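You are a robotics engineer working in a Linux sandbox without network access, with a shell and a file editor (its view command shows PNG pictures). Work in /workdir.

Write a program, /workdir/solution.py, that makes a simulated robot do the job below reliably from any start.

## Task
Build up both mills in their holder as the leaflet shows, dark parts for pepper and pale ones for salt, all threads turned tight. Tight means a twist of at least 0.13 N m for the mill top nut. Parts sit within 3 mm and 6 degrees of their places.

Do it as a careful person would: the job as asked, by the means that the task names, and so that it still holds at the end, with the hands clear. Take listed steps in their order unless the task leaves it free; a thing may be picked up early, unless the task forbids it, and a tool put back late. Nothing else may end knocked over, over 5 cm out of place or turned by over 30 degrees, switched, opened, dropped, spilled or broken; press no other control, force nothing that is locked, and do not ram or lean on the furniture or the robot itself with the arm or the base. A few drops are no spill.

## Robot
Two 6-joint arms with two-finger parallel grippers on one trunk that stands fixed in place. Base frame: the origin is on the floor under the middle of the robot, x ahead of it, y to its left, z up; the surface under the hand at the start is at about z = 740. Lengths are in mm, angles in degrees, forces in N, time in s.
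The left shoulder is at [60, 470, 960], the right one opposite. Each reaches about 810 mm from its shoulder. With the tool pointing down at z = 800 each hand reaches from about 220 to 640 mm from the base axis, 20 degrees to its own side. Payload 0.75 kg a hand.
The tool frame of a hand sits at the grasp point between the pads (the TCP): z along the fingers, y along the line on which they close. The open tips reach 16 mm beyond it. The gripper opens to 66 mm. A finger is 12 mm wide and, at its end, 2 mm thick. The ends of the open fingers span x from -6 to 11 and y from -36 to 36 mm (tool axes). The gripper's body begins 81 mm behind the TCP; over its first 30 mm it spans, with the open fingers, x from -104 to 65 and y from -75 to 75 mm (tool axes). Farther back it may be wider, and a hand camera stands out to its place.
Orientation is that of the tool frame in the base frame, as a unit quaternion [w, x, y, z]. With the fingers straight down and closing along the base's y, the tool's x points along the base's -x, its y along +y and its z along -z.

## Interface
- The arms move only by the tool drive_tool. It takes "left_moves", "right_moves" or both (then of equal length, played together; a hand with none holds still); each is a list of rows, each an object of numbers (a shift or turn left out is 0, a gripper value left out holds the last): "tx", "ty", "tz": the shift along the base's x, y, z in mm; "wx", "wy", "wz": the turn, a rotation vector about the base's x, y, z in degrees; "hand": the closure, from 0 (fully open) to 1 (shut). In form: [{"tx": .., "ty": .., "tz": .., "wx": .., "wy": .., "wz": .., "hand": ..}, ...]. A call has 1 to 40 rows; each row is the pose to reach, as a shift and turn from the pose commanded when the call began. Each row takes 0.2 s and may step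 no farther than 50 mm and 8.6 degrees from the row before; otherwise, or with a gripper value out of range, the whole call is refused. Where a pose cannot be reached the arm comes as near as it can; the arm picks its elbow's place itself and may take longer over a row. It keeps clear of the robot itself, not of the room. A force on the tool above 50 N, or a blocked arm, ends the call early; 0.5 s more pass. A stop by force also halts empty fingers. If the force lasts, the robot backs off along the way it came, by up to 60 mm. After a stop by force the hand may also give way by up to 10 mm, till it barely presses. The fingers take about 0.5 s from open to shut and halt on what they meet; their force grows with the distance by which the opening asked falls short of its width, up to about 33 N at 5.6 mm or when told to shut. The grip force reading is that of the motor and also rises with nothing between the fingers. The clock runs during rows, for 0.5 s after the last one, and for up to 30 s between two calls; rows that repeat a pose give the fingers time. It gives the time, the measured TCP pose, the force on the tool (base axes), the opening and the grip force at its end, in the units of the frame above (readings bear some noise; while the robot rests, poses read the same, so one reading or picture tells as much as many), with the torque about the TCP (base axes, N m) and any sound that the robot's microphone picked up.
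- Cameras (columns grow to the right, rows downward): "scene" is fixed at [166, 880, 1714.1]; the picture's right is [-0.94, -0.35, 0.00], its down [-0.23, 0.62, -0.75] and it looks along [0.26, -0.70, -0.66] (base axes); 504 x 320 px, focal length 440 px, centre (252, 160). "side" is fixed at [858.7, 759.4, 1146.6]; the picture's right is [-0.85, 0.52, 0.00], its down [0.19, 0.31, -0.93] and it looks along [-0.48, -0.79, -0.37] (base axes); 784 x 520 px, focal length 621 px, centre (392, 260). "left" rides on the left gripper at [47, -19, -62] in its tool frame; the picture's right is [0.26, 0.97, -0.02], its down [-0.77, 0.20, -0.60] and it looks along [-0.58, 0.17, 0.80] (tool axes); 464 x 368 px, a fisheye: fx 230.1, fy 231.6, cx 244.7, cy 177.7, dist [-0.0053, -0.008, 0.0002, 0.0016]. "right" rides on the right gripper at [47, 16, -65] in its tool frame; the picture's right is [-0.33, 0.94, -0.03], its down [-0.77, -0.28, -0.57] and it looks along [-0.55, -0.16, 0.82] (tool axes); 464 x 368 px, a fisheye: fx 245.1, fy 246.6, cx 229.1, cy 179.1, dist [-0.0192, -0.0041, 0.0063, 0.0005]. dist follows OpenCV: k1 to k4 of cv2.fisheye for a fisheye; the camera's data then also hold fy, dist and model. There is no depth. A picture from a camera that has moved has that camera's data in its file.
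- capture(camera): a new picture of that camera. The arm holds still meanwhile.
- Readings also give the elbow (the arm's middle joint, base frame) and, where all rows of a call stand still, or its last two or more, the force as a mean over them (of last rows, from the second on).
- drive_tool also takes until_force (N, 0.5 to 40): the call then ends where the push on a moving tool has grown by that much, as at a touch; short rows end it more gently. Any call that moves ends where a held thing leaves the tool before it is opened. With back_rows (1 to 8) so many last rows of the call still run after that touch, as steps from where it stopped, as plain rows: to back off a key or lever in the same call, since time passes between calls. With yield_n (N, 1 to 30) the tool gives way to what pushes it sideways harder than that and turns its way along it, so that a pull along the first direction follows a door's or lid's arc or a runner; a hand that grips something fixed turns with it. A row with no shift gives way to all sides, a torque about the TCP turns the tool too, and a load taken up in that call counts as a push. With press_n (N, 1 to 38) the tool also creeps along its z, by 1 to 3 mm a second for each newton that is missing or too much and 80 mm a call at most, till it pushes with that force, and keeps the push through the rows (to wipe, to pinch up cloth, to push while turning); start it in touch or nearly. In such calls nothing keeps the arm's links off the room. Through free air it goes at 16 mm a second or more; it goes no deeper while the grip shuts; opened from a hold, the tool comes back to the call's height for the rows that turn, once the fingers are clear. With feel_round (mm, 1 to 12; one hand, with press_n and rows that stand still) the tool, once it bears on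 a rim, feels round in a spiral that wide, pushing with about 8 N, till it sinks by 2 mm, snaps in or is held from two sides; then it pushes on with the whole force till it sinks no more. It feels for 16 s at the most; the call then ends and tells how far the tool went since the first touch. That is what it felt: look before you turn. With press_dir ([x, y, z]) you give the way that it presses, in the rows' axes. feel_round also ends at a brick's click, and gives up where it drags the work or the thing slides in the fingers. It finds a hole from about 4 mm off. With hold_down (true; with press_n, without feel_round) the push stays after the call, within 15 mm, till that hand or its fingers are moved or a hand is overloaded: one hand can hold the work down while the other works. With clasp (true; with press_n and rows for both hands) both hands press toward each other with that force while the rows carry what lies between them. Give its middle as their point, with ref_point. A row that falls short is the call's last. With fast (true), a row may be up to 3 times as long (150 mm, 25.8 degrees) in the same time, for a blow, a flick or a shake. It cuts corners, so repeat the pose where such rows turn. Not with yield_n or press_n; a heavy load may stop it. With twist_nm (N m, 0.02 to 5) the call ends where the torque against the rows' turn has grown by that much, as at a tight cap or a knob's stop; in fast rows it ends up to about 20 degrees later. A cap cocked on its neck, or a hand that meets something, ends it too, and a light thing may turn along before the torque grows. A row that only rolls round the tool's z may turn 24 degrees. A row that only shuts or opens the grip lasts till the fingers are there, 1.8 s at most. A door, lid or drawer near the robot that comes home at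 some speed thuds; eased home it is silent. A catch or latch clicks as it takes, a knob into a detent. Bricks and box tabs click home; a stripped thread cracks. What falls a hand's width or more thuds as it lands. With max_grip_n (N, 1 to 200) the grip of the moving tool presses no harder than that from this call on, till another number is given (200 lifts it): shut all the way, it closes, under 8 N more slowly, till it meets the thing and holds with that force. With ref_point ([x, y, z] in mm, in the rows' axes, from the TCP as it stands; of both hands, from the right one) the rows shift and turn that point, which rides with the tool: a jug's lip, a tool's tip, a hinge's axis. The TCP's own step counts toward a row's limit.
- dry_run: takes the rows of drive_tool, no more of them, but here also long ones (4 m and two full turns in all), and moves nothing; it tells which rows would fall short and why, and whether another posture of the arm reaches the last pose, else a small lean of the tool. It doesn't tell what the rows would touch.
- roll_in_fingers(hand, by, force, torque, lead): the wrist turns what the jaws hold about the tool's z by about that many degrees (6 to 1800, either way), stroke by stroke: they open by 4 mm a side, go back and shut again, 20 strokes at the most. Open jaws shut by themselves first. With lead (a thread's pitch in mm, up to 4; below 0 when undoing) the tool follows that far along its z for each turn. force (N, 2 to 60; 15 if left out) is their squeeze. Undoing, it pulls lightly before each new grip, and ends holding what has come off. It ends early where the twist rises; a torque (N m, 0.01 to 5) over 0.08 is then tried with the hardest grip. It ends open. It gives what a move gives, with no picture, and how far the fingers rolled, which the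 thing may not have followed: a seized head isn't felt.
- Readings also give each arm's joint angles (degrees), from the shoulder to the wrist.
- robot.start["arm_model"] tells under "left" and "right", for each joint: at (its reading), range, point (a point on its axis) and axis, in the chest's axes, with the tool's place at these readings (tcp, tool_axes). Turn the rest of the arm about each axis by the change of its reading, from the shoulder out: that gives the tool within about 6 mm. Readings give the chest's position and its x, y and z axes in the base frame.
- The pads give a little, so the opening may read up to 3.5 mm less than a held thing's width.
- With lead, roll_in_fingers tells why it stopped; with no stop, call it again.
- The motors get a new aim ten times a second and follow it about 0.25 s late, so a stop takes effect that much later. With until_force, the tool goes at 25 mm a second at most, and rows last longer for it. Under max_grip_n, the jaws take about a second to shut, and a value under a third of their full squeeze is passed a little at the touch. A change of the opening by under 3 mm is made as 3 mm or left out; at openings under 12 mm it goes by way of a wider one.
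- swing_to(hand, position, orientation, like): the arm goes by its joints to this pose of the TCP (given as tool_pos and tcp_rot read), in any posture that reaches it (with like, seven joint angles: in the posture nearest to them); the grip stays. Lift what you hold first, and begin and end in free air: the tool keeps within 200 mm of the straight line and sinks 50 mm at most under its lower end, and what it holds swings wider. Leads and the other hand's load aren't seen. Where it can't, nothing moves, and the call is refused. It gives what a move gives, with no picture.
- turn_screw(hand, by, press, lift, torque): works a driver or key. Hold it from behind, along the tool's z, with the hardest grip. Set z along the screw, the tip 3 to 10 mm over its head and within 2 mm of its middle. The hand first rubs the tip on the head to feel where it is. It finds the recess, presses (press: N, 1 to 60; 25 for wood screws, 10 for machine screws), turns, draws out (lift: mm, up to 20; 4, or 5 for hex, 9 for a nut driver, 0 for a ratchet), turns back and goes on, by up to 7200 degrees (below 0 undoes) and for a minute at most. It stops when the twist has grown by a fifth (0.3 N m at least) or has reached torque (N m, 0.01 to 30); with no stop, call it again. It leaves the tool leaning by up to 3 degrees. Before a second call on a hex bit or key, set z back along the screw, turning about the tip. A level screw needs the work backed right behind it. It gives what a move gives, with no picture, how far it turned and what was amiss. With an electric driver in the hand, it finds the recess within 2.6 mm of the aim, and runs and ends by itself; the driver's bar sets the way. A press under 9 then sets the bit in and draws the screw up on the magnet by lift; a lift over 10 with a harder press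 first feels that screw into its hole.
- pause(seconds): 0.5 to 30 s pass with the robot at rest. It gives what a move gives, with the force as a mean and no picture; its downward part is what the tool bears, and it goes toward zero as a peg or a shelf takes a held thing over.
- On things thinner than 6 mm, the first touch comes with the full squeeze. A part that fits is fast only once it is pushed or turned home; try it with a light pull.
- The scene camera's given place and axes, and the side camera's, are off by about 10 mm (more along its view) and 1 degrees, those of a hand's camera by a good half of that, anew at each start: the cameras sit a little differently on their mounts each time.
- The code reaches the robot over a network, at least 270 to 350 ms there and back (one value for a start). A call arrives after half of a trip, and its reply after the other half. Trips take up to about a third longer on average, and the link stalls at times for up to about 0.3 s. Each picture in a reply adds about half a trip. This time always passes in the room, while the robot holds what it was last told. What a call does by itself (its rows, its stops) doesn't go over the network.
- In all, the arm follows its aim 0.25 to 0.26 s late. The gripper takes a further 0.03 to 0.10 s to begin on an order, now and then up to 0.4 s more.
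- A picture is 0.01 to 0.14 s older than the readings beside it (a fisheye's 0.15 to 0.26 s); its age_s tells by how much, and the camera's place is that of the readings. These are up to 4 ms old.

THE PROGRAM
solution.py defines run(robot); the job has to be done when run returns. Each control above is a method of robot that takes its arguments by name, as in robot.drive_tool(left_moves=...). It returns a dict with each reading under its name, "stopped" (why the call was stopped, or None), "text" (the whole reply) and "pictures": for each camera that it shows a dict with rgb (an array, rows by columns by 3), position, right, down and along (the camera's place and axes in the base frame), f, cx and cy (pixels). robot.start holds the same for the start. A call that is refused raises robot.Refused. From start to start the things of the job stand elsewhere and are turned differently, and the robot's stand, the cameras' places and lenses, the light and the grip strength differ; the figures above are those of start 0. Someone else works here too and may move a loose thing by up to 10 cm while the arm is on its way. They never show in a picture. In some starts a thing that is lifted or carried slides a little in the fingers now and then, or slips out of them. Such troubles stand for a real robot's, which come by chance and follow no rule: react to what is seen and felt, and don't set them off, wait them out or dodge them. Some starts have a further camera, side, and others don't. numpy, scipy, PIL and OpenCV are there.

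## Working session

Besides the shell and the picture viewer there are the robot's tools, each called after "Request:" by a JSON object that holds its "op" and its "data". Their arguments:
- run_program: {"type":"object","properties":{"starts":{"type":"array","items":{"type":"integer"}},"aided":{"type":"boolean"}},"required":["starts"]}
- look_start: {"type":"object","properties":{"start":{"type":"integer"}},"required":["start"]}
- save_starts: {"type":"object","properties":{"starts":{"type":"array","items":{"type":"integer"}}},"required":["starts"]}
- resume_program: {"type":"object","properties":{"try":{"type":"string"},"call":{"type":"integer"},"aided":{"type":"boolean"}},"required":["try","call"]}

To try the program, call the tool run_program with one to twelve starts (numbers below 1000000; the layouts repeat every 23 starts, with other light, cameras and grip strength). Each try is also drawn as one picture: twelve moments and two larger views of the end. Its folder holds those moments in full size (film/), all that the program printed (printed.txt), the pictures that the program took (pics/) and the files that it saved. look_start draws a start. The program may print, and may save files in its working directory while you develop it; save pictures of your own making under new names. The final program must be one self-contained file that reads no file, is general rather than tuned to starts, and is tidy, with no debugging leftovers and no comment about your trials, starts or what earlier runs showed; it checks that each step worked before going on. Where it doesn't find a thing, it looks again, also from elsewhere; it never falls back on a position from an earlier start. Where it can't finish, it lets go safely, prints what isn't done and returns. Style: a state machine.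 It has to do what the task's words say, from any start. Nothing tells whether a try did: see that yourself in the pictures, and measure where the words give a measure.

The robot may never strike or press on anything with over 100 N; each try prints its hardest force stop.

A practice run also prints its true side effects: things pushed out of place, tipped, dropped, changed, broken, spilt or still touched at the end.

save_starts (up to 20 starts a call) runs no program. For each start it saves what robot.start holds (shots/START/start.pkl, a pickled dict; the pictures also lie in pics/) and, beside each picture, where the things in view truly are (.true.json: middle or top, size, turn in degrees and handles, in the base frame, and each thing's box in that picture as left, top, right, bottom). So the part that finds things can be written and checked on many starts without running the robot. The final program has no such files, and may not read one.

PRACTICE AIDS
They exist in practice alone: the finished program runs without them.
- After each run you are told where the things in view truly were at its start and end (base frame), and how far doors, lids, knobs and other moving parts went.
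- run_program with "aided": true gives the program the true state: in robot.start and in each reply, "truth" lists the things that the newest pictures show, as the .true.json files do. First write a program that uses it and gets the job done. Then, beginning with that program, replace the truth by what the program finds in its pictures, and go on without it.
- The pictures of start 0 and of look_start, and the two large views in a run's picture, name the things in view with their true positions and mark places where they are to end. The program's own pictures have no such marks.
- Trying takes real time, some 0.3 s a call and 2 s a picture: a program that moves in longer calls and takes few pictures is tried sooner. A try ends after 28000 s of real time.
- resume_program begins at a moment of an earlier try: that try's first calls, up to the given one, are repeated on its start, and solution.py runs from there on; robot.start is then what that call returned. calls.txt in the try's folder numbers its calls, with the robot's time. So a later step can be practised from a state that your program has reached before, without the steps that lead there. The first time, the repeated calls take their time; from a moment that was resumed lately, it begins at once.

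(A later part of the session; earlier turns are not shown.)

```bash
cd /workdir; cat src/h_job.py src/i_run.py
```

```text
# ----------------------------------------------------------- state machine

# Where the right hand looks at the table from (the left one mirrors it): x, -y, azimuth, pitch, roll.
LOOKOUTS = [(320, 340, -60, 30, -150), (530, 470, 60, 15, -30), (550, 470, 20, 0, -90), (600, 180, -30, 30, 150),
            (600, 120, -10, 30, 150), (410, 310, 60, 15, 30), (280, 360, 20, 15, 0), (450, 80, -30, 15, 0),
            (540, 50, 40, 30, 120), (500, 80, 90, 15, 180), (300, 20, 40, 30, 120), (620, 300, 30, 30, 180),
            (620, 470, 20, 30, 180), (600, 410, 60, 30, -150)]
COARSE = (10, 6, 3, 1.5, 0.8)
EASE, PRESS = -0.8, 0.2  # how the hand bears on a nut, in degrees of the shoulder; PRESS is about 3 N
TIGHT, ENOUGH = 0.25, 0.18  # twists to read: what the task asks for, with room for the wrist's friction and noise
BRISK = 5  # strokes that a nut surely runs free for
PATIENCE = 8  # recoveries for one part


class Job:
    """The job as a state machine: each state is a method that returns the next one."""

    def __init__(self, robot):
        self.robot, self.random = robot, np.random.default_rng(0)
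        self.arms = [Arm(robot, side) for side in ("left", "right")]
        self.visits = collections.Counter()  # of each state, since the last part went on
        self.table = self.holder = self.boards = self.fixtures = None
        self.origin = self.workplace = None  # the holder as it stood at first, and as the building began
        self.stacks = {mill: [] for mill in MILLS}  # each mill's cup and the parts in it
        self.loose, self.decoys = [], []  # parts on the table; (kind, place) of what may be mistaken for one
        self.arm = self.mill = self.part = self.grip = self.pose = self.spot = None  # the plan for one part
        self.axes = self.drop = self.tip = None  # how it is to go on, and the tip of its shaft
        self.gripped = None  # the part in the tool frame, while it is carried
        self.release = None  # the gap that frees the fingers, while they are round something
        self.checks = 0  # looks that are left for a part that may have got onto its mill
        self.strokes, self.tight = 0, False  # of a nut

    def step(self, state):
        """Run one state and return the next."""
        self.visits[state.__name__] += 1
        try:
            return state()
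        except (Trouble, self.robot.Refused, ValueError) as trouble:
            print(f"{state.__name__}: {trouble}")
            return self.recover if state != self.finish else None

    # ---- what is known

    def built(self):
        return [self.holder] + sum(self.stacks.values(), [])

    def fitted(self):
        return [part for stack in self.stacks.values() for part in stack[1:]]

    def room(self, without=(), farthest=0):
        things = [thing for thing in self.built() + self.loose if thing not in without]
        return Room(self.table, things, self.fixtures, farthest)

    def wanted(self):
        return [(kind, mill if kind in SHADED else None)
                for mill, stack in self.stacks.items() for kind in STEPS[len(stack[1:]):]]

    def anchor(self, mill):
        """What the mill's next part is centred on: the topmost of its cup, body and head."""
        return [thing for thing in self.stacks[mill] if thing.kind in ("cup", "body", "head")][-1]

    def seat(self, mill):
        """The mill's next part as it is to sit, and how far it has to come down to get there."""
        anchor, kind = self.anchor(mill), STEPS[len(self.stacks[mill]) - 1]
        height = SEATS[kind] + SHAPES[kind].height / 2 - SEATS.get(anchor.kind, 0)
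        entry = SHAPES["cup" if kind == "shaft" else "shaft"].height - SEATS[kind]
        return Thing(kind, anchor.at(height), anchor.axes, anchor.scale), anchor.scale * entry

    def take_holder(self, holder):
        """Note where the holder is; what is built in it goes along."""
        self.holder = holder
        for mill, stack in self.stacks.items():
            cup = Thing("cup", holder.world(CUPS[mill]), holder.axes, holder.scale)
            stack[:] = [cup] + [part.moved(cup.middle - stack[0].middle, np.eye(3)) for part in stack[1:]]

    # ---- moves that the states share

    def go(self, arm, q, gap=None, held=None):
        if arm.astray:
            arm.rise(arm.pose[0][2] + 10)
        farthest = max(arm.pose[0][0], arm.chain.pose(q)[0][0])
        arm.follow(self.room(farthest=farthest).route(arm.chain, arm.q, q, gap or arm.gap, held, self.random), gap)

    def use(self, arm):
        """Work with this arm; any other gets out of the way."""
        self.arm = arm
        for other in self.arms:
            if other is not arm and abs(other.q - other.home).max() > 5:
                self.go(other, other.home)

    def look_from(self, point, axes, gap=None, held=None):
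        """A view from this tool pose, or from as much higher as the hand needs to be clear."""
        arm, room = self.arm, self.room(farthest=point[0])
        postures = [arm.chain.within_reach(point + rise * Z, axes) for rise in range(0, 100, 10)]
        clear = max(postures, key=lambda q: min(5, room.clearance(arm.chain, *arm.chain.pose(q), gap or arm.gap, held)))
        self.go(arm, clear, gap, held)
        return arm.look()

    def holds(self):
        return abs(self.arm.gap - self.grip.width + 0.7) < 2.5

    def check_grip(self):
        if not self.holds():
            raise Trouble(f"the {self.part.kind} isn't in the fingers")

    def measure_held(self, views):
        """See how the part sits in the fingers: about as it was gripped, unless it has plainly slid."""
        self.check_grip()
        held, views = self.gripped, [view.from_tool() for view in views]
        pivot, shaft = held.local(12 * Z)[2] + held.shape.height / 2, held.kind == "shaft"
        guesses = [copy.copy(held) for _ in range(6 if shaft else 1)]
        for number, guess in enumerate(guesses):
            guess.axes = held.axes @ turn(wrap(10 * number, 60) * Z)
        held = best_fit(guesses, views, (0.6, 0.6, 1), 1, spin=4, blurs=(5, 3, 2, 1.4, 1), pivot=pivot)
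        self.grip.part = held
        if held.kind == "spring":  # its coils fit almost any pose
            return
        guesses = [held] + [guess.moved(-down * held.axis, np.eye(3)) for guess in guesses[::2]
                            for down in range(8, 60 if shaft else 9, 10) if held.margin < 0.25]
        slid = best_fit(guesses, views, 4, 8, spin=8, blurs=(14, 9, 5, 3, 2, 1.4, 1), pivot=pivot)
        if slid.margin > max(0.22, held.margin + 0.1, 1.35 * held.margin):
            self.grip.part = self.gripped = slid

    # ---- states

    def start(self):
        self.park()
        return self.survey

    def park(self):
        """Take the hands home: by a planned way or straight up first, in turns as long as there is trouble."""
        for arm in self.arms:
            if self.boards is not None and self.visits["recover"] % 2 == 0 and arm.pose[0][2] < 950:
                self.go(arm, arm.home)
            arm.rise(990)
            arm.follow([arm.home], 66)

    def survey(self):
        """Look over the whole table with both hands; the first time, this also calibrates them."""
        views, again = [], self.holder is not None or self.visits["survey"] > 1
        for arm in self.arms:
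            sign = arm.chain.sign
            for x, y, azimuth, pitch, roll in LOOKOUTS:
                point = np.array([x, -sign * y, 965]) + again * self.random.uniform([-40, -25, 0], [0, 25, 15])
                arm.follow([arm.chain.within_reach(point, attitude(sign * azimuth, pitch, sign * roll), 604)], 66, 40)
                views.append(arm.look())
            arm.follow([arm.home])
        for _ in range(0 if self.holder else 2):
            self.table, agreeing = calibrate([arm.chain for arm in self.arms], views, self.table or TABLE)
            if agreeing < 100:
                raise Trouble("the hand cameras can't be calibrated")
        self.take_stock(views)
        return self.check if self.checks else self.choose

    def take_stock(self, views):
        """Find the holder, the mills, what stands round them and the parts that are still to be fitted."""
        volume = EdgeVolume(views, self.table)
        holder = find_holder(volume, views, self.holder, self.fitted())
        if holder is None:
            raise Trouble("the holder isn't to be seen")
        self.take_holder(holder)
        for mill, stack in self.stacks.items():
            near = nearest_views(views, stack[0].middle + 70 * Z)
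            tall = [fit(copy.copy(part), near, 2, 2) for part in stack if near and part.kind in ("shaft", "body", "head")]
            if tall and max(part.margin for part in tall) < 0.07:
                print(f"the {mill} mill has come apart")
                del stack[1:]
        self.boards, sockets = find_boards(volume, views, holder.scale)
        leaflet, stand = find_surroundings(views, self.table)
        self.fixtures = np.concatenate([stand] + [socket + 16.5 * heading(np.arange(0, 360, 15)) for socket in sockets])
        barred = np.r_[leaflet, stand, sockets]
        self.loose = find_parts(volume, views, self.wanted(), self.built(), barred, self.loose, self.decoys)

    def choose(self):
        """Decide what comes next: the holder's place, then the parts in the leaflet's order."""
        nuts = [part for part in self.loose if part.kind == "nut"]
        fitted = [len(stack) - 1 for stack in self.stacks.values()]
        if min(fitted) == len(STEPS):
            return self.put_back if self.origin else self.finish
        if not max(fitted):
            self.workplace = self.holder
            if reach_needed(self.holder, [arm.chain for arm in self.arms], nuts) > 565 + 5 * self.visits["tow"]:
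                return self.tow
        kind = STEPS[min(fitted)]
        pairs = [(mill, part) for mill, count in zip(MILLS, fitted) for part in self.loose
                 if count == min(fitted) and part.kind == kind and part.shade in (mill, None)]
        if not pairs:
            raise Trouble(f"a {kind} isn't to be seen")
        plans = []
        for mill, part in pairs:
            room = self.room([part], part.middle[0])
            choices = [grip for grip in grips(part) if abs(grip.pitch) <= {"nut": 0, "shaft": 66}.get(kind, 48)]
            plans.append(best_transfer(room, self.arms, part, *self.seat(mill), choices, self.random) + (mill, part))
        # Each plan is weighed together with the one that it leaves for the other mill.
        score, *plan = max(zip(plans, plans[::-1]), key=lambda both: both[0][0] + max(0, both[1][0]) / 2)[0]
        self.mill, self.part = plan[-2:]
        if score < 0.3 - 0.3 * self.visits["rearrange"]:
            strayed = norm(self.workplace.world(CUPS[self.mill]) - self.stacks[self.mill][0].middle) > 12
            return self.fetch if kind == "nut" and strayed and self.visits["fetch"] < 2 else self.rearrange
        self.arm, self.grip, self.pose, self.spot = plan[:3] + [None]
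        return self.pick

    def rearrange(self):
        """Plan to put a part that can't go straight to its mill on a free spot, or else the part that is in its way."""
        part = self.part
        near = sorted(self.loose, key=lambda other: norm(other.middle - part.middle))
        for count in range(len(near) if self.visits["rearrange"] < 15 else 0):
            room = self.room(near[:count + 1], part.middle[0])
            for self.spot in self.free_spots(part):
                _, *plan = best_transfer(room, self.arms, part, self.spot, 20, grips(part), self.random)
                if plan:
                    self.arm, self.grip, self.pose, self.part = plan + [near[count]]
                    return self.rearrange if count else self.pick
        self.decoys.append((part.kind, part.middle))
        raise Trouble(f"the {part.kind} can't be gripped")

    def free_spots(self, part):
        """The part on a free piece of the table in easy reach: upright, or else lying. A nut may change sides."""
        taken = np.r_[self.boards, self.room([part]).points]
        lean = 30 if part.kind in SQUAT else 9
        swings = sorted(self.random.uniform(-110, 110, 4), key=abs)
        crossing = part.kind == "nut" and part.tilt < 40 and self.visits["put_aside"]
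        for near in [self.anchor(self.mill), part] if crossing else [part]:
            shoulder = min((arm.chain.shoulder for arm in self.arms), key=lambda at: norm(at - near.middle))
            spots = self.random.uniform([270, 130, self.table], [480, 480, self.table], (200, 3)) * np.sign(shoulder)
            free = np.minimum([norm(taken - spot).min() for spot in spots], 60)
            spot = spots[np.argmax(free - abs(norm(spots - shoulder) - 480) / 5 - abs(spots - part.middle)[:, 1] / 6)]
            for tilt, swing in [(0, 0), (lean, 180), (lean, 0), *((90, swing) for swing in swings), (part.tilt, 0)]:
                axes = turn(tilt * heading(bearing(spot - shoulder) - 90 + swing))
                for spare in (0, 10) if tilt else (0,):
                    yield Thing(part.kind, spot + (part.scale * part.shape.depth(axes[:, 2]) + spare) * Z, axes, part.scale)

    def tow(self):
        """Spread the fingertips in one cup and slide the empty holder to where both hands reach it from above."""
        nuts = [part for part in self.loose if part.kind == "nut"]
        room = self.room(self.built())
        arm, poses = hold_in_cup(room, self.arms, tow_tracks(room, self.arms, self.holder, self.boards, nuts, self.random))
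        self.use(arm)
        point, axes = poses[0]
        point = point + self.measure_holder([self.look_from(point - 45 * axes[:, 2], axes, TOWING_GAP)])
        self.origin = self.origin or self.holder
        arm.straight(point + 18 * Z, axes)
        self.release = TOWING_GAP - 8
        arm.advance(TIPS, point + axes @ TIPS, -Z, (12, 7, 3, 0))
        arm.fingers(60, 8)
        if not TOWING_GAP < arm.gap < 55:
            raise Trouble("the fingers aren't in the cup")
        self.drag(poses)
        return self.choose

    def fetch(self):
        """Slide a holder that has strayed back to where the building began."""
        self.origin = self.origin or self.workplace
        self.slide_to(self.workplace)
        return self.choose

    def put_back(self):
        """Slide the holder back to its old place."""
        if norm(self.origin.middle - self.holder.middle) < 35 and angle(self.origin.axes[:, 0], self.holder.axes[:, 0]) < 22:
            self.origin = None
        if not self.origin or self.visits["put_back"] > 7:
            return self.finish
        self.slide_to(self.origin)
        return self.put_back

    def slide_to(self, goal):
        """Slide the holder toward the goal by one of its cups, if may be by the one that has the farther to go."""
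        holder, farthest = self.holder, max(goal.middle[0], self.holder.middle[0]) + 50
        track = slide(holder, (goal.middle - holder.middle) * [1, 1, 0], turn_vector(goal.axes @ holder.axes.T)[2])
< truncated lines 272-319 >
...il passes for the next
        part = best_fit([self.part.moved(up * self.part.axis, np.eye(3)) for up in shifts], views, (3, 3, 2), 4, blurs=COARSE)
        like = likeness(part, views, self.table)
        ways = [part.axes @ turn(180 * X)] + ([np.eye(3)] + ways_to_lie(part.kind) if like < 0.7 else [])
        other = max((fit(Thing(part.kind, part.middle, way, part.scale), views, 3, 8, blurs=COARSE) for way in ways),
                    key=lambda thing: likeness(thing, views, self.table))
        turned = 10 < angle(other.axis, part.axis) < (150 if part.kind == "spring" else 181)
        if turned and likeness(other, views, self.table) > max(like + 0.2, 0.55) and self.visits["pick"] < 8:
            self.part.middle, self.part.axes = other.middle, other.axes
            return self.choose
        self.decoys.append((part.kind, self.part.middle))
        if like < 0.35:
            raise Trouble(f"the {part.kind} isn't where it was")
        pinch, self.release = grip.part.at(grip.height), grip.open
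        arm.advance(pinch, part.at(grip.height), axes[:, 2], (24, 14, 7, 3, 0), 5)
        arm.fingers(0)
        self.release = max(grip.width, arm.gap) + 9
        self.check_grip()
        self.decoys.pop()
        self.loose.remove(self.part)
        lean = arm.pose[1].T @ axes @ grip.part.axis * [1, 0, 1]
        point, axes = arm.pose
        swing = turn_onto(grip.part.axis, lean)
        self.gripped = grip.part.moved((part.at(grip.height) - point) @ axes * [1, 0, 1] - swing @ pinch, swing)
        self.visits["aim"] = 0
        return self.lift

    def lift(self):
        """Lift the part off the table, or off a shaft that it won't go down, and see how it sits."""
        seat, entry = self.seat(self.mill)
        point, axes = self.arm.pose
        below = seat.middle + (entry + 12) * Z - self.arm.where(self.gripped.middle)
        rise = below[2] if norm(below[:2]) < 25 else min(35, self.table + 160 - point[2])
        self.arm.straight(point + max(rise, 0) * Z, axes, 12)
        self.measure_held([self.arm.look()])
        if rise > 20 and self.grip.part.moved(*self.arm.pose).floor < self.table + 20:
            return self.lift
        return self.put_aside if self.spot or self.visits["aim"] > 2 else self.aim

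    def way_to_put(self, seat, entry):
        """The part's axes and its drop in the best way to put it down, from where the arm now is."""
        arm, grip = self.arm, self.grip

        def merit(way):
            q = arm.chain.solve(*grip.tool(seat.middle, way[1]))
            travel = 3 * arm.chain.sign * q[5] if seat.kind == "nut" and not self.spot else abs(q - arm.q).max()
            return way[0] + min(q[2], 75) / 150 - travel / 600

        way = max(ways_to_put(self.room(), arm.chain, grip, seat, entry), key=merit, default=None)
        if way is None:
            raise Trouble(f"the {seat.kind} can't be put down as it is held")
        return way[1:]

    def let_go(self):
        """Free the fingers and draw them back."""
        gap, self.release, self.gripped = self.release, None, None
        self.arm.fingers(gap)
        point, axes = self.arm.pose
        self.arm.straight(point + 45 * unit(Z - 2 * axes[:, 2]), axes, 12)

    def put_aside(self):
        """Set the part down on a free spot: out of the way, or to be gripped anew."""
        arm, grip, room, self.checks = self.arm, self.grip, self.room(), 0
        for spot in filter(None, [self.spot, *self.free_spots(grip.part.moved(*arm.pose))]):
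            if any(ways_to_put(room, arm.chain, grip, spot, 20)):
                break
        axes, _ = self.way_to_put(spot, 20)
        self.go(arm, arm.chain.solve(*grip.tool(spot.middle + 25 * Z, axes)), held=grip.part)
        self.measure_held([arm.look()])
        arm.straight(*grip.tool(spot.middle + 12 * Z, axes))
        arm.advance(grip.part.middle, spot.middle, -Z, (6, 2, -1, -3))
        self.loose.append(grip.part.moved(*arm.pose))
        self.let_go()
        return self.choose if spot.tilt < 10 else self.start

    def aim(self):
        """Bring the part over its mill, and measure both from two sides."""
        arm, grip = self.arm, self.grip
        seat, entry = self.seat(self.mill)
        if norm(grip.part.at(grip.height) - 12 * Z) > 15 or not any(ways_to_put(self.room(), arm.chain, grip, seat, entry)):
            return self.put_aside
        self.axes, self.drop = self.way_to_put(seat, entry)
        point, axes = grip.tool(seat.middle + (entry + 12) * Z, self.axes)
        sight, target = arm.view.past(grip.part).from_tool(), seat.at(0) + np.outer(entry - np.arange(0, 30, 3), Z)
        views = []
        for side in (-1, 1):
            places = [point + ahead * np.cross(axes[:, 1], Z) + side * (seat.shape.radius + aside) * axes[:, 1]
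                      for aside in (16, 30, 45) for ahead in (np.clip(20 - grip.pitch, 0, 35), 0, -25)]
            place = max(places, key=lambda place: min(0.6, sight.sees((target - place) @ axes).mean()))
            views.append(self.look_from(place, axes, held=grip.part))
        self.measure_held(views)
        views = [view.past(grip.part) for view in views]
        if not self.measure_mill(views) and seat.kind == "shaft":
            raise Trouble("the holder isn't where it was")
        if seat.kind != "shaft":
            self.measure_rod(views)
        self.checks, self.strokes, self.tight = 2, 1, False
        return self.lower if seat.kind == "shaft" else self.thread

    def measure_mill(self, views, shift=(2.5, 2.5, 1)):
        """See where the mill stands; tells whether it showed."""
        stack, anchor = self.stacks[self.mill], self.anchor(self.mill)
        seen = fit(copy.copy(anchor), views, shift, 0, blurs=COARSE, others=[t for t in stack if t is not anchor])
        if seen.margin > 0.22:
            stack[:] = [thing.moved(seen.middle - anchor.middle, np.eye(3)) for thing in stack]
        return seen.margin > 0.22

    def measure_rod(self, views):
        shaft, *parts = self.stacks[self.mill][1:]
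        shaft.buried = max([8] + [SEATS[part.kind] + part.shape.height for part in parts])
        shaft = fit(copy.copy(shaft), views, (2, 2, 0.7), 1, blurs=COARSE, pivot=0)
        if shaft.margin < 0.08:
            raise Trouble("the shaft isn't where it was")
        self.tip = shaft.at(shaft.shape.height)

    def thread(self):
        """Pass the part over the tip of its shaft; where it lands on the tip, try again a little beside."""
        arm, grip = self.arm, self.grip
        seat, _ = self.seat(self.mill)
        point, axes = grip.tool(self.tip + seat.middle - seat.at(0) + 13 * Z, self.axes)
        self.go(arm, arm.chain.within_reach(point, axes, 604), held=grip.part)
        for ahead, aside in ((0, 0), (-1.5, 0), (1.5, 0), (0, 1.5), (0, -1.5)):
            tip = self.tip + ahead * np.cross(axes[:, 1], Z) + aside * axes[:, 1]
            if seat.kind == "nut":
                held, self.gripped = self.gripped, None  # lifting a nut that has caught would lift the mill
                arm.advance(grip.part.at(0), tip, -Z, range(10, -7, -2), free=3)
                arm.bear(PRESS)
                arm.roll(360)
                self.part = grip.part.moved(*arm.pose)
                if (tip - self.part.at(0))[2] < 10 and self.nut_has_caught():
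                    return self.regrip
                self.gripped = held
                arm.roll(-360)
            else:
                arm.advance(grip.part.at(0), tip, -Z, range(10, -9, -2), free=3)
                if (tip - arm.where(grip.part.at(0)))[2] > 4.3:
                    return self.lower
            arm.straight(point, axes)
        return self.lift

    def nut_has_caught(self):
        """Whether the shaft holds the nut back when the arm sways gently, or else the mill's head goes along."""
        arm, nut, head = self.arm, self.grip.part, self.anchor(self.mill)
        arm.advance(nut.middle, arm.where(nut.middle) + 1.5 * Z, Z, (1, 0))
        eased, seen = arm.command, []
        for sway in (-0.5, 0.5):
            arm.drive([eased + sway * BASE] * 2)
            view, place = arm.look().past(nut), arm.where(nut.middle)
            along = head.moved((place - head.middle) * [0.8, 0.8, 0], np.eye(3))
            seen.append((place, best_fit([head, along], [view], (2, 2, 0), 0, blurs=COARSE[1:]).middle))
        arm.drive([eased] * 2)
        swayed, followed = np.diff(seen, axis=0)[0, :, :2]
        return norm(swayed) < 4 or followed @ swayed > 0.35 * swayed @ swayed

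    def lower(self):
        """Bring the part down to its seat and let go of it."""
        arm, grip = self.arm, self.grip
        seat, entry = self.seat(self.mill)
        if seat.kind == "shaft":
            self.go(arm, arm.chain.solve(*grip.tool(seat.middle + (entry + 10) * Z, self.axes)), held=grip.part)
        pause = max(self.drop + 5, {"shaft": 16, "ring": 16, "body": 24}.get(seat.kind, 12))
        stops = np.arange(pause, (arm.where(grip.part.at(0)) - seat.at(0))[2] - 2, 15)[::-1]
        if not arm.advance(grip.part.at(0), seat.at(0), -Z, stops, 7):
            return self.lift
        if seat.kind in ("shaft", "ring", "body"):
            view = arm.look()
            self.measure_held([view])
            self.measure_mill([view.past(grip.part)], (1, 1, 0.2) if seat.kind == "shaft" else (2, 2, 0.5))
            seat, _ = self.seat(self.mill)
            if not arm.advance(grip.part.at(0), seat.at(0), -Z, pause - np.array([2.5, 4.5, 6.5]), 5):
                return self.lift
        arm.feel_in(grip.part.at(0), seat.at(0) + self.drop * Z)
        self.check_grip()
        if (arm.where(grip.part.at(0)) - seat.at(0))[2] > self.drop + 3:
            return self.lift
        self.let_go()
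        return self.check

    def inspect(self, seat):
        """Two close views of a place on a mill, from the side."""
        arm, room = self.arm, self.room()
        azimuth = bearing(seat.middle - arm.chain.shoulder)
        ways = [attitude(azimuth + askance, pitch) for pitch in (25, 35, 12, 0) for askance in (0, 30, -30, 60, -60)]
        place = seat.at(max(PINCHES[seat.kind][0]))
        pairs = [[(place + axes @ [0, side, -55], axes) for side in (-15, 15)] for axes in ways]
        return [self.look_from(*pose, 62) for pose in max(pairs, key=lambda poses: min(0.6, room.ease(arm.chain, poses, 62)))]

    def check(self):
        """See that the part sits where it should; one that sits askew is loose again."""
        stack, self.checks = self.stacks[self.mill], self.checks - 1
        seat, _ = self.seat(self.mill)
        views = self.inspect(seat)
        stack.append(seat)
        self.measure_mill(views)
        seat = stack.pop()
        seat.buried = {"shaft": 7, "ring": 3, "body": 10}.get(seat.kind, -np.inf)
        home = fit(copy.copy(seat), views, (1, 1, 0.4), 1, blurs=COARSE[2:], others=stack, pivot=0)
        askew = fit(seat.moved(4 * Z, np.eye(3)), views, 4, 6, blurs=COARSE, others=stack, pivot=0)
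        off = askew.middle[2] - home.middle[2] > 3.5 or askew.tilt > 7 and seat.kind != "spring"
        part = askew if off and askew.margin > max(0.2, home.margin + 0.05) else home
        if (coils(part, views) if part.kind == "spring" else part.margin) < 0.15:
            raise Trouble(f"the {part.kind} isn't on its mill")
        if part.kind == "nut" and not self.tight:
            self.part, self.checks = part, 2
            self.go(self.arm, self.arm.chain.within_reach(*self.grip.tool(part.middle + 22 * Z, self.axes), 604))
            return self.regrip
        self.checks = 0
        if part is askew and not self.tight:
            part.shade = self.part.shade
            self.loose.append(part)
            return self.choose
        stack.append(home)
        self.visits.clear()
        if self.tight:
            self.measure_holder(views, home.middle)
        return self.choose

    def regrip(self):
        """Open the fingers, turn them back, see where the nut has got to and take it again."""
        arm, self.release = self.arm, self.grip.width + 14
        arm.bear(EASE)
        arm.fingers(self.release)
        self.strokes += 1
        if self.strokes > 16:
            raise Trouble("the nut doesn't get tight")
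        arm.roll(-360)
        self.part = fit(Thing("nut", self.part.middle, np.eye(3), self.part.scale), [arm.look()], (3, 3, 1.5), 0, blurs=COARSE)
        if self.part.margin < 0.15:
            raise Trouble("the nut isn't where it was")
        pinch = self.part.at(self.grip.height)
        arm.advance(NUT_PINCH, pinch, -Z, np.r_[np.arange(0, (arm.where(NUT_PINCH) - pinch)[2], 10)[:0:-1], 1, 0.5, 0])
        arm.fingers(0)
        if arm.gap < self.grip.width - 5:
            raise Trouble("the nut isn't in the fingers")
        arm.bear(PRESS)
        return self.screw if self.strokes <= BRISK else self.tighten

    def screw(self):
        """Run the nut down by one stroke of the wrist."""
        if self.arm.roll(360, twist_nm=0.15) and self.arm.twist < 0.13:
            return self.regrip
        self.strokes = BRISK
        self.let_go()
        return self.check

    def tighten(self):
        """Turn on step by step till the wrist reads the full twist, or keeps reading enough as the holder turns along."""
        arm, twists, creeping = self.arm, [0] * 3, 0
        while creeping < 24 and arm.chain.sign * arm.command[5] < 167:
            firm = np.mean(twists[-2:]) > 0.1 or twists[-1] > 0.13
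            creeping += firm
            arm.roll(2.5 if firm else 9)
            twists.append(arm.twist)
            if np.mean(twists[-2:]) > TIGHT or sum(twist > ENOUGH for twist in twists[-12:]) > 6:
                print(f"{self.mill} nut: tight, the wrist read {max(twists):.2f} N m")
                self.tight = True
                arm.follow([arm.q])
                self.let_go()
                return self.check
        return self.regrip

    def recover(self):
        """Get the hand free, without dropping what it carries, to see anew how things stand."""
        if self.gripped and self.holds() and self.visits["recover"] < PATIENCE + 3:
            self.spot = next(self.free_spots(self.part))
            return self.lift
        if self.release:
            self.let_go()
        if self.visits["recover"] > PATIENCE:
            return self.finish
        return self.check if self.checks == 2 else self.start

    def finish(self):
        """Say how far the job has got, and take the hands away."""
        for mill, stack in self.stacks.items():
            left = ", ".join(STEPS[len(stack[1:]):])
            print(f"{mill} mill:", f"not done, still to be fitted: {left}" if left else "built up and tight")
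        if self.origin:
            print(f"not done: the holder is still {norm(self.holder.middle - self.origin.middle):.0f} mm from its old place")
        self.park()


def run(robot):
    job = Job(robot)
    state = job.start
    while state:
        state = job.step(state)
```

```bash
cd /workdir; sed -n 268,325p src/h_job.py; cat tools/dev.py; cat tools/mk.py; cat tools/lg
```

```text
    def slide_to(self, goal):
        """Slide the holder toward the goal by one of its cups, if may be by the one that has the farther to go."""
        holder, farthest = self.holder, max(goal.middle[0], self.holder.middle[0]) + 50
        track = slide(holder, (goal.middle - holder.middle) * [1, 1, 0], turn_vector(goal.axes @ holder.axes.T)[2])
        arm, poses, pinch = hold_round_cup(self.room(self.built(), farthest), self.room((), farthest), self.arms, track)
        self.use(arm)
        point, axes = poses[0]
        self.measure_holder([self.look_from(point - 50 * axes[:, 2], axes, 66)])
        self.release = 66
        if not arm.advance(CUP_PINCH, self.holder.world(pinch), axes[:, 2], (38, 28, 20, 13, 8, 4, 1.5, 0), 5):
            raise Trouble("the fingers don't get round the cup")
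        arm.fingers(0)
        if arm.gap < 55:
            raise Trouble("the cup isn't in the fingers")
        self.drag(poses)

    def drag(self, poses):
        """Take the gripped holder through these tool poses, let go of it and see from above where it has got to."""
        arm = self.arm
        point, axes = arm.pose
        holder = self.holder.moved(-point @ axes, axes.T)
        try:
            arm.haul(poses)
        except Trouble as trouble:
            print(f"the holder slides hard: {trouble}")
        arm.follow([arm.q], step=15)
        holder, pivot = holder.moved(*arm.pose), arm.where(12 * Z)
        holder.middle[2], holder.axes = self.holder.middle[2], turn(bearing(holder.axes[:, 0]) * Z)
        self.take_holder(holder)
        self.let_go()
        axes = attitude(bearing(holder.middle - arm.chain.shoulder), 0)
        self.measure_holder([self.look_from(holder.middle + axes @ [50, side, -210], axes, 66) for side in (-50, 50)], pivot)

    def measure_holder(self, views, pivot=None):
        """See where the holder is, which may have swung about a pivot; returns how far off it was."""
        old = self.holder
        guesses = [old] if pivot is None else [old.moved(pivot - turn(a * Z) @ pivot, turn(a * Z)) for a in range(-60, 61, 10)]
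        holder = best_fit(guesses, views, (6, 6, 1), 0, spin=4, blurs=COARSE, others=self.fitted())
        if holder.margin < 0.15:
            raise Trouble("the holder isn't where it should be")
        self.take_holder(holder)
        return holder.middle - old.middle

    def pick(self):
        """Look at the part from close by and grip it; if it turns out to lie another way, plan anew."""
        arm, grip, (point, axes) = self.arm, self.grip, self.pose
        self.use(arm)
        room = self.room(farthest=self.part.middle[0])
        aside = max((point - 70 * axes[:, 2] + side * axes[:, 1] for side in (35, -35, 0)),
                    key=lambda place: min(0.6, room.ease(arm.chain, [(place, axes)], grip.open)))
        views = [self.look_from(place, axes, grip.open) for place in (aside, point - 35 * axes[:, 2])]
        shifts = range(-8, 9, 4) if self.part.kind == "spring" else [0]  # one coil passes for the next
        part = best_fit([self.part.moved(up * self.part.axis, np.eye(3)) for up in shifts], views, (3, 3, 2), 4, blurs=COARSE)
        like = likeness(part, views, self.table)
        ways = [part.axes @ turn(180 * X)] + ([np.eye(3)] + ways_to_lie(part.kind) if like < 0.7 else [])
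        other = max((fit(Thing(part.kind, part.middle, way, part.scale), views, 3, 8, blurs=COARSE) for way in ways),
                    key=lambda thing: likeness(thing, views, self.table))
        turned = 10 < angle(other.axis, part.axis) < (150 if part.kind == "spring" else 181)


# ======================= development layer (not part of the final program)
import pickle, io, base64, time, traceback
np.set_printoptions(precision=1,suppress=True,linewidth=200)
G=globals()
class P(pickle.Pickler):
    def persistent_id(s,o):
        if type(o).__name__ in('Rec','Replay'): return 'robot'
        if isinstance(o,type) and o.__name__ in('Job','Arm','Chain','Thing','Grip','View','Trouble'): return 'c'+o.__name__
        if type(o).__name__=='View': return 'views'
        if isinstance(o,list) and o and type(o[0]).__name__=='View': return 'views'
        for k,v in SHAPES.items():
            if o is v: return 's'+k
def dumps(o): b=io.BytesIO(); P(b).dump(o); return b.getvalue()
def loads(b,robot):
    class U(pickle.Unpickler):
        def persistent_load(s,k): return robot if k=='robot' else [] if k=='views' else G[k[1:]] if k[0]=='c' else SHAPES[k[1:]]
    return U(io.BytesIO(b)).load()
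def refresh(job,start):
    class R: pass
    R.start=start; new=Job(R)
    for a,b in zip([job]+job.arms,[new]+new.arms):
        for k in list(a.__dict__):
            if hasattr(type(a),k): del a.__dict__[k]
        for k,v in b.__dict__.items(): a.__dict__.setdefault(k,v)
    return job
import builtins
def say(*a): builtins.print(*a,file=open('dev.txt','a'))
def print(*a,**k):
    if "RESUME" in G: say("  >>",*a)
    builtins.print(*a,**k)
class Rec:
    def __init__(s,robot,n): s.r=robot; s.start=robot.start; s.Refused=robot.Refused; s.n=n; s.truth=[]; s.keep('start',{},robot.start)
    def keep(s,name,kw,r):
        r=dict(r)
        if r.get('pictures'): r['pictures']={k:{**p,'rgb':cv2.imencode('.jpg',np.asarray(p['rgb'],np.uint8),[1,96,cv2.IMWRITE_JPEG_SAMPLING_FACTOR,cv2.IMWRITE_JPEG_SAMPLING_FACTOR_444])[1]} for k,p in r['pictures'].items()}; s.truth=r.get('truth') or []
        pickle.dump((s.n,name,kw,r),open('calls.pkl','ab'))
    def __getattr__(s,name):
        def call(**kw):
            s.n+=1; r=getattr(s.r,name)(**kw); s.keep(name,kw,r)
            if r.get('stopped') or name=='roll_in_fingers': say('   !',s.n,name,{k:v for k,v in kw.items() if 'moves' not in k},r.get('stopped'),'|',r['text'].split('time_s')[0][:300].replace('\n',' '))
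            return r
        return call
def true_of(robot,th):
    T=[t for t in robot.truth if (th.kind if th.kind!='shaft' else 'grinder shaft') in t['name']]
    if not T: return ''
    t=min(T,key=lambda t:norm(t['centre']-th.middle)); return f"true-fit {t['centre']-th.middle} tilt {t.get('tilt')}"+(f" dyaw {wrap(t['yaw']-bearing(th.axes[:,0]),60):.0f}" if th.kind in('shaft','holder') else '')
def hook(robot,job):
    adv=Arm.advance; nud=Arm.drive; S={}
    def advance(s,local,goal,way,stops,*a,**k):
        S['t']=(local,goal); S['o']=[]; r=adv(s,local,goal,way,stops,*a,**k); say('   adv',robot.n,r,*S['o']); S.clear(); return r
    def feel(s,local,goal,*a):
        S["t"]=(local,goal); S["o"]=[]; fee(s,local,goal,*a); say("   feel",robot.n,*S["o"]); S.clear()
    fee=Arm.feel_in; Arm.feel_in=feel
    def drive(s,v,*a,**k):
        r=nud(s,v,*a,**k)
        if S: S['o'].append('(%.1f %.1f %.1f)'%tuple(s.where(S['t'][0])-S['t'][1]))
        return r
    Arm.advance=advance; Arm.drive=drive
    import inspect
    tg=Job.tighten
    def tighten(s):
        o=[]; rl=Arm.roll
        def roll(a,*x,**k): r=rl(a,*x,**k); o.append(int(round(100*a.twist))); return r
        Arm.roll=roll
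        try: return tg(s)
        finally: Arm.roll=rl; say('   twists',*o,'gap',s.arm.gap)
    Job.tighten=tighten
    br=Arm.bear
    def bear(s,d):
        p=s.pose[0]; br(s,d); say('   bear',d,s.pose[0]-p,'F',s.reply[s.side+'_contact_force'][2],'gap',s.gap,[t['yaw'] for t in robot.truth if 'holder' in t['name']])
    Arm.bear=bear
    cg=Job.nut_has_caught
    def caught(s): r=cg(s); say('   caught',r); return r
    Job.nut_has_caught=caught
    for name in('coils','likeness'):
        def w2(th,*a,f=G[name]):
            r=f(th,*a)
            if 'self' in inspect.currentframe().f_back.f_locals: who=inspect.currentframe().f_back.f_code.co_name; who[0]=='<' or say('  ',f.__name__,'%.2f'%r,'tilt %.0f'%th.tilt)
            return r
        G[name]=w2
    for name in('fit','best_fit'):
        def wrapper(th,views,*a,f=G[name],**k):
            t0=th if isinstance(th,Thing) else th[0]; m=t0.middle.copy(); r=f(th,views,*a,**k); who=inspect.currentframe().f_back
            if 'self' in who.f_locals:
                held=norm(r.middle)<300; w=r.moved(*job.arm.pose) if held else r
                say('   fit',robot.n,who.f_code.co_name,r.kind,r.at(job.grip.height) if held else r.middle,'moved',r.at(job.grip.height)-job.gripped.at(job.grip.height) if held else r.middle-m,'tilt %.1f m %.2f'%(w.tilt,r.margin),true_of(robot,w))
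            return r
        G[name]=wrapper
def run(robot):
    robot=Rec(robot,RESUME[0] if RESUME else 0); t0=time.time()
    if RESUME:
        job=loads(base64.b64decode(RESUME[2]),robot); state=getattr(job,RESUME[1])
        for a in job.arms:
            if a.side+'_tool_pos' in robot.start: a.note(robot.start)
    else: job=Job(robot); state=job.start
    if PATCH: pickle.dump((robot.n,state.__name__,dumps(job)),open('states.pkl','ab'))
    hook(robot,job); exec(PATCH,{**G,'job':job,'robot':robot}); count=0; seen={}; last=None
    try:
      while state:
        pickle.dump((robot.n,state.__name__,dumps(job)),open('states.pkl','ab')); name=state.__name__; done=sum(len(s[1:]) for s in job.stacks.values()); count+=1; seen[name]=seen.get(name,0)+1; times=seen[name]
        say(robot.n,'%.0fs'%(time.time()-t0),name,done,*((job.arm.side,job.mill,job.part.kind,job.part.shade,job.part.middle,'pitch',job.grip.pitch,'h',job.grip.height,'aside'*bool(job.spot)) if name=='pick' else ('gap',job.arm.gap) if name in('aim','put_aside') else ()))
        if name=='choose' and last=='survey': say('   loose',*[f'{p.kind}{(p.shade or "")[:1]}({p.middle[0]:.0f},{p.middle[1]:.0f})'+f'L{p.tilt:.0f}'*int(p.tilt>15)+f':{p.sure:.2f}' for p in job.loose],'holder %.2f'%job.holder.margin)
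        last=name
        if eval(STOP): builtins.print('dev stop',name,done); break
        state=job.step(state) if hasattr(job,'step') else state()
    except Exception: say(traceback.format_exc()); print('crash',traceback.format_exc()[-300:])
# mk.py [-r try call [-n state]] [-s stop expression] [-p patch code] [-f]: builds solution.py with the development layer
import argparse
from rp import *
ap=argparse.ArgumentParser(); ap.add_argument('-r',nargs=2); ap.add_argument('-n'); ap.add_argument('-s',default='count>400'); ap.add_argument('-p',default=''); a=ap.parse_args()
R=None
if a.r:
    n=int(a.r[1]); job,state=job_at(a.r[0],n); assert job.robot.n==n; R=(n,a.n or state.__name__,base64.b64encode(dumps(job)).decode()); print('resume',R[:2])
src=''.join(open(f).read() for f in sorted(glob.glob('/workdir/src/*.py')))+open('/workdir/tools/dev.py').read()+f'RESUME={R!r}\nSTOP={a.s!r}\nPATCH={a.p!r}\n'
compile(src,'s','exec'); open('/workdir/solution.py','w').write(src)
#!/bin/bash
# lg RUN FROM TO [grep -v pattern]: the log between two call numbers, condensed
/workdir/tools/log.sh $1 | awk -v a=$2 -v b=$3 '/^[0-9]/{n=$1} n>=a&&n<=b' | awk '/measure_held|fit [0-9]+ (pick|check)/{k=$2 $3; if(k==last) next; last=k} {print}' | sed -E 's/^([0-9]+) [0-9]+s /\1 /; s/true-fit/tf/; s/moved/mv/; s/measure_//; s/ fit //; s/; the commanded pose.*//; s/drive_tool //' | grep -vE "${4:-^$}" | cut -c1-230
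```

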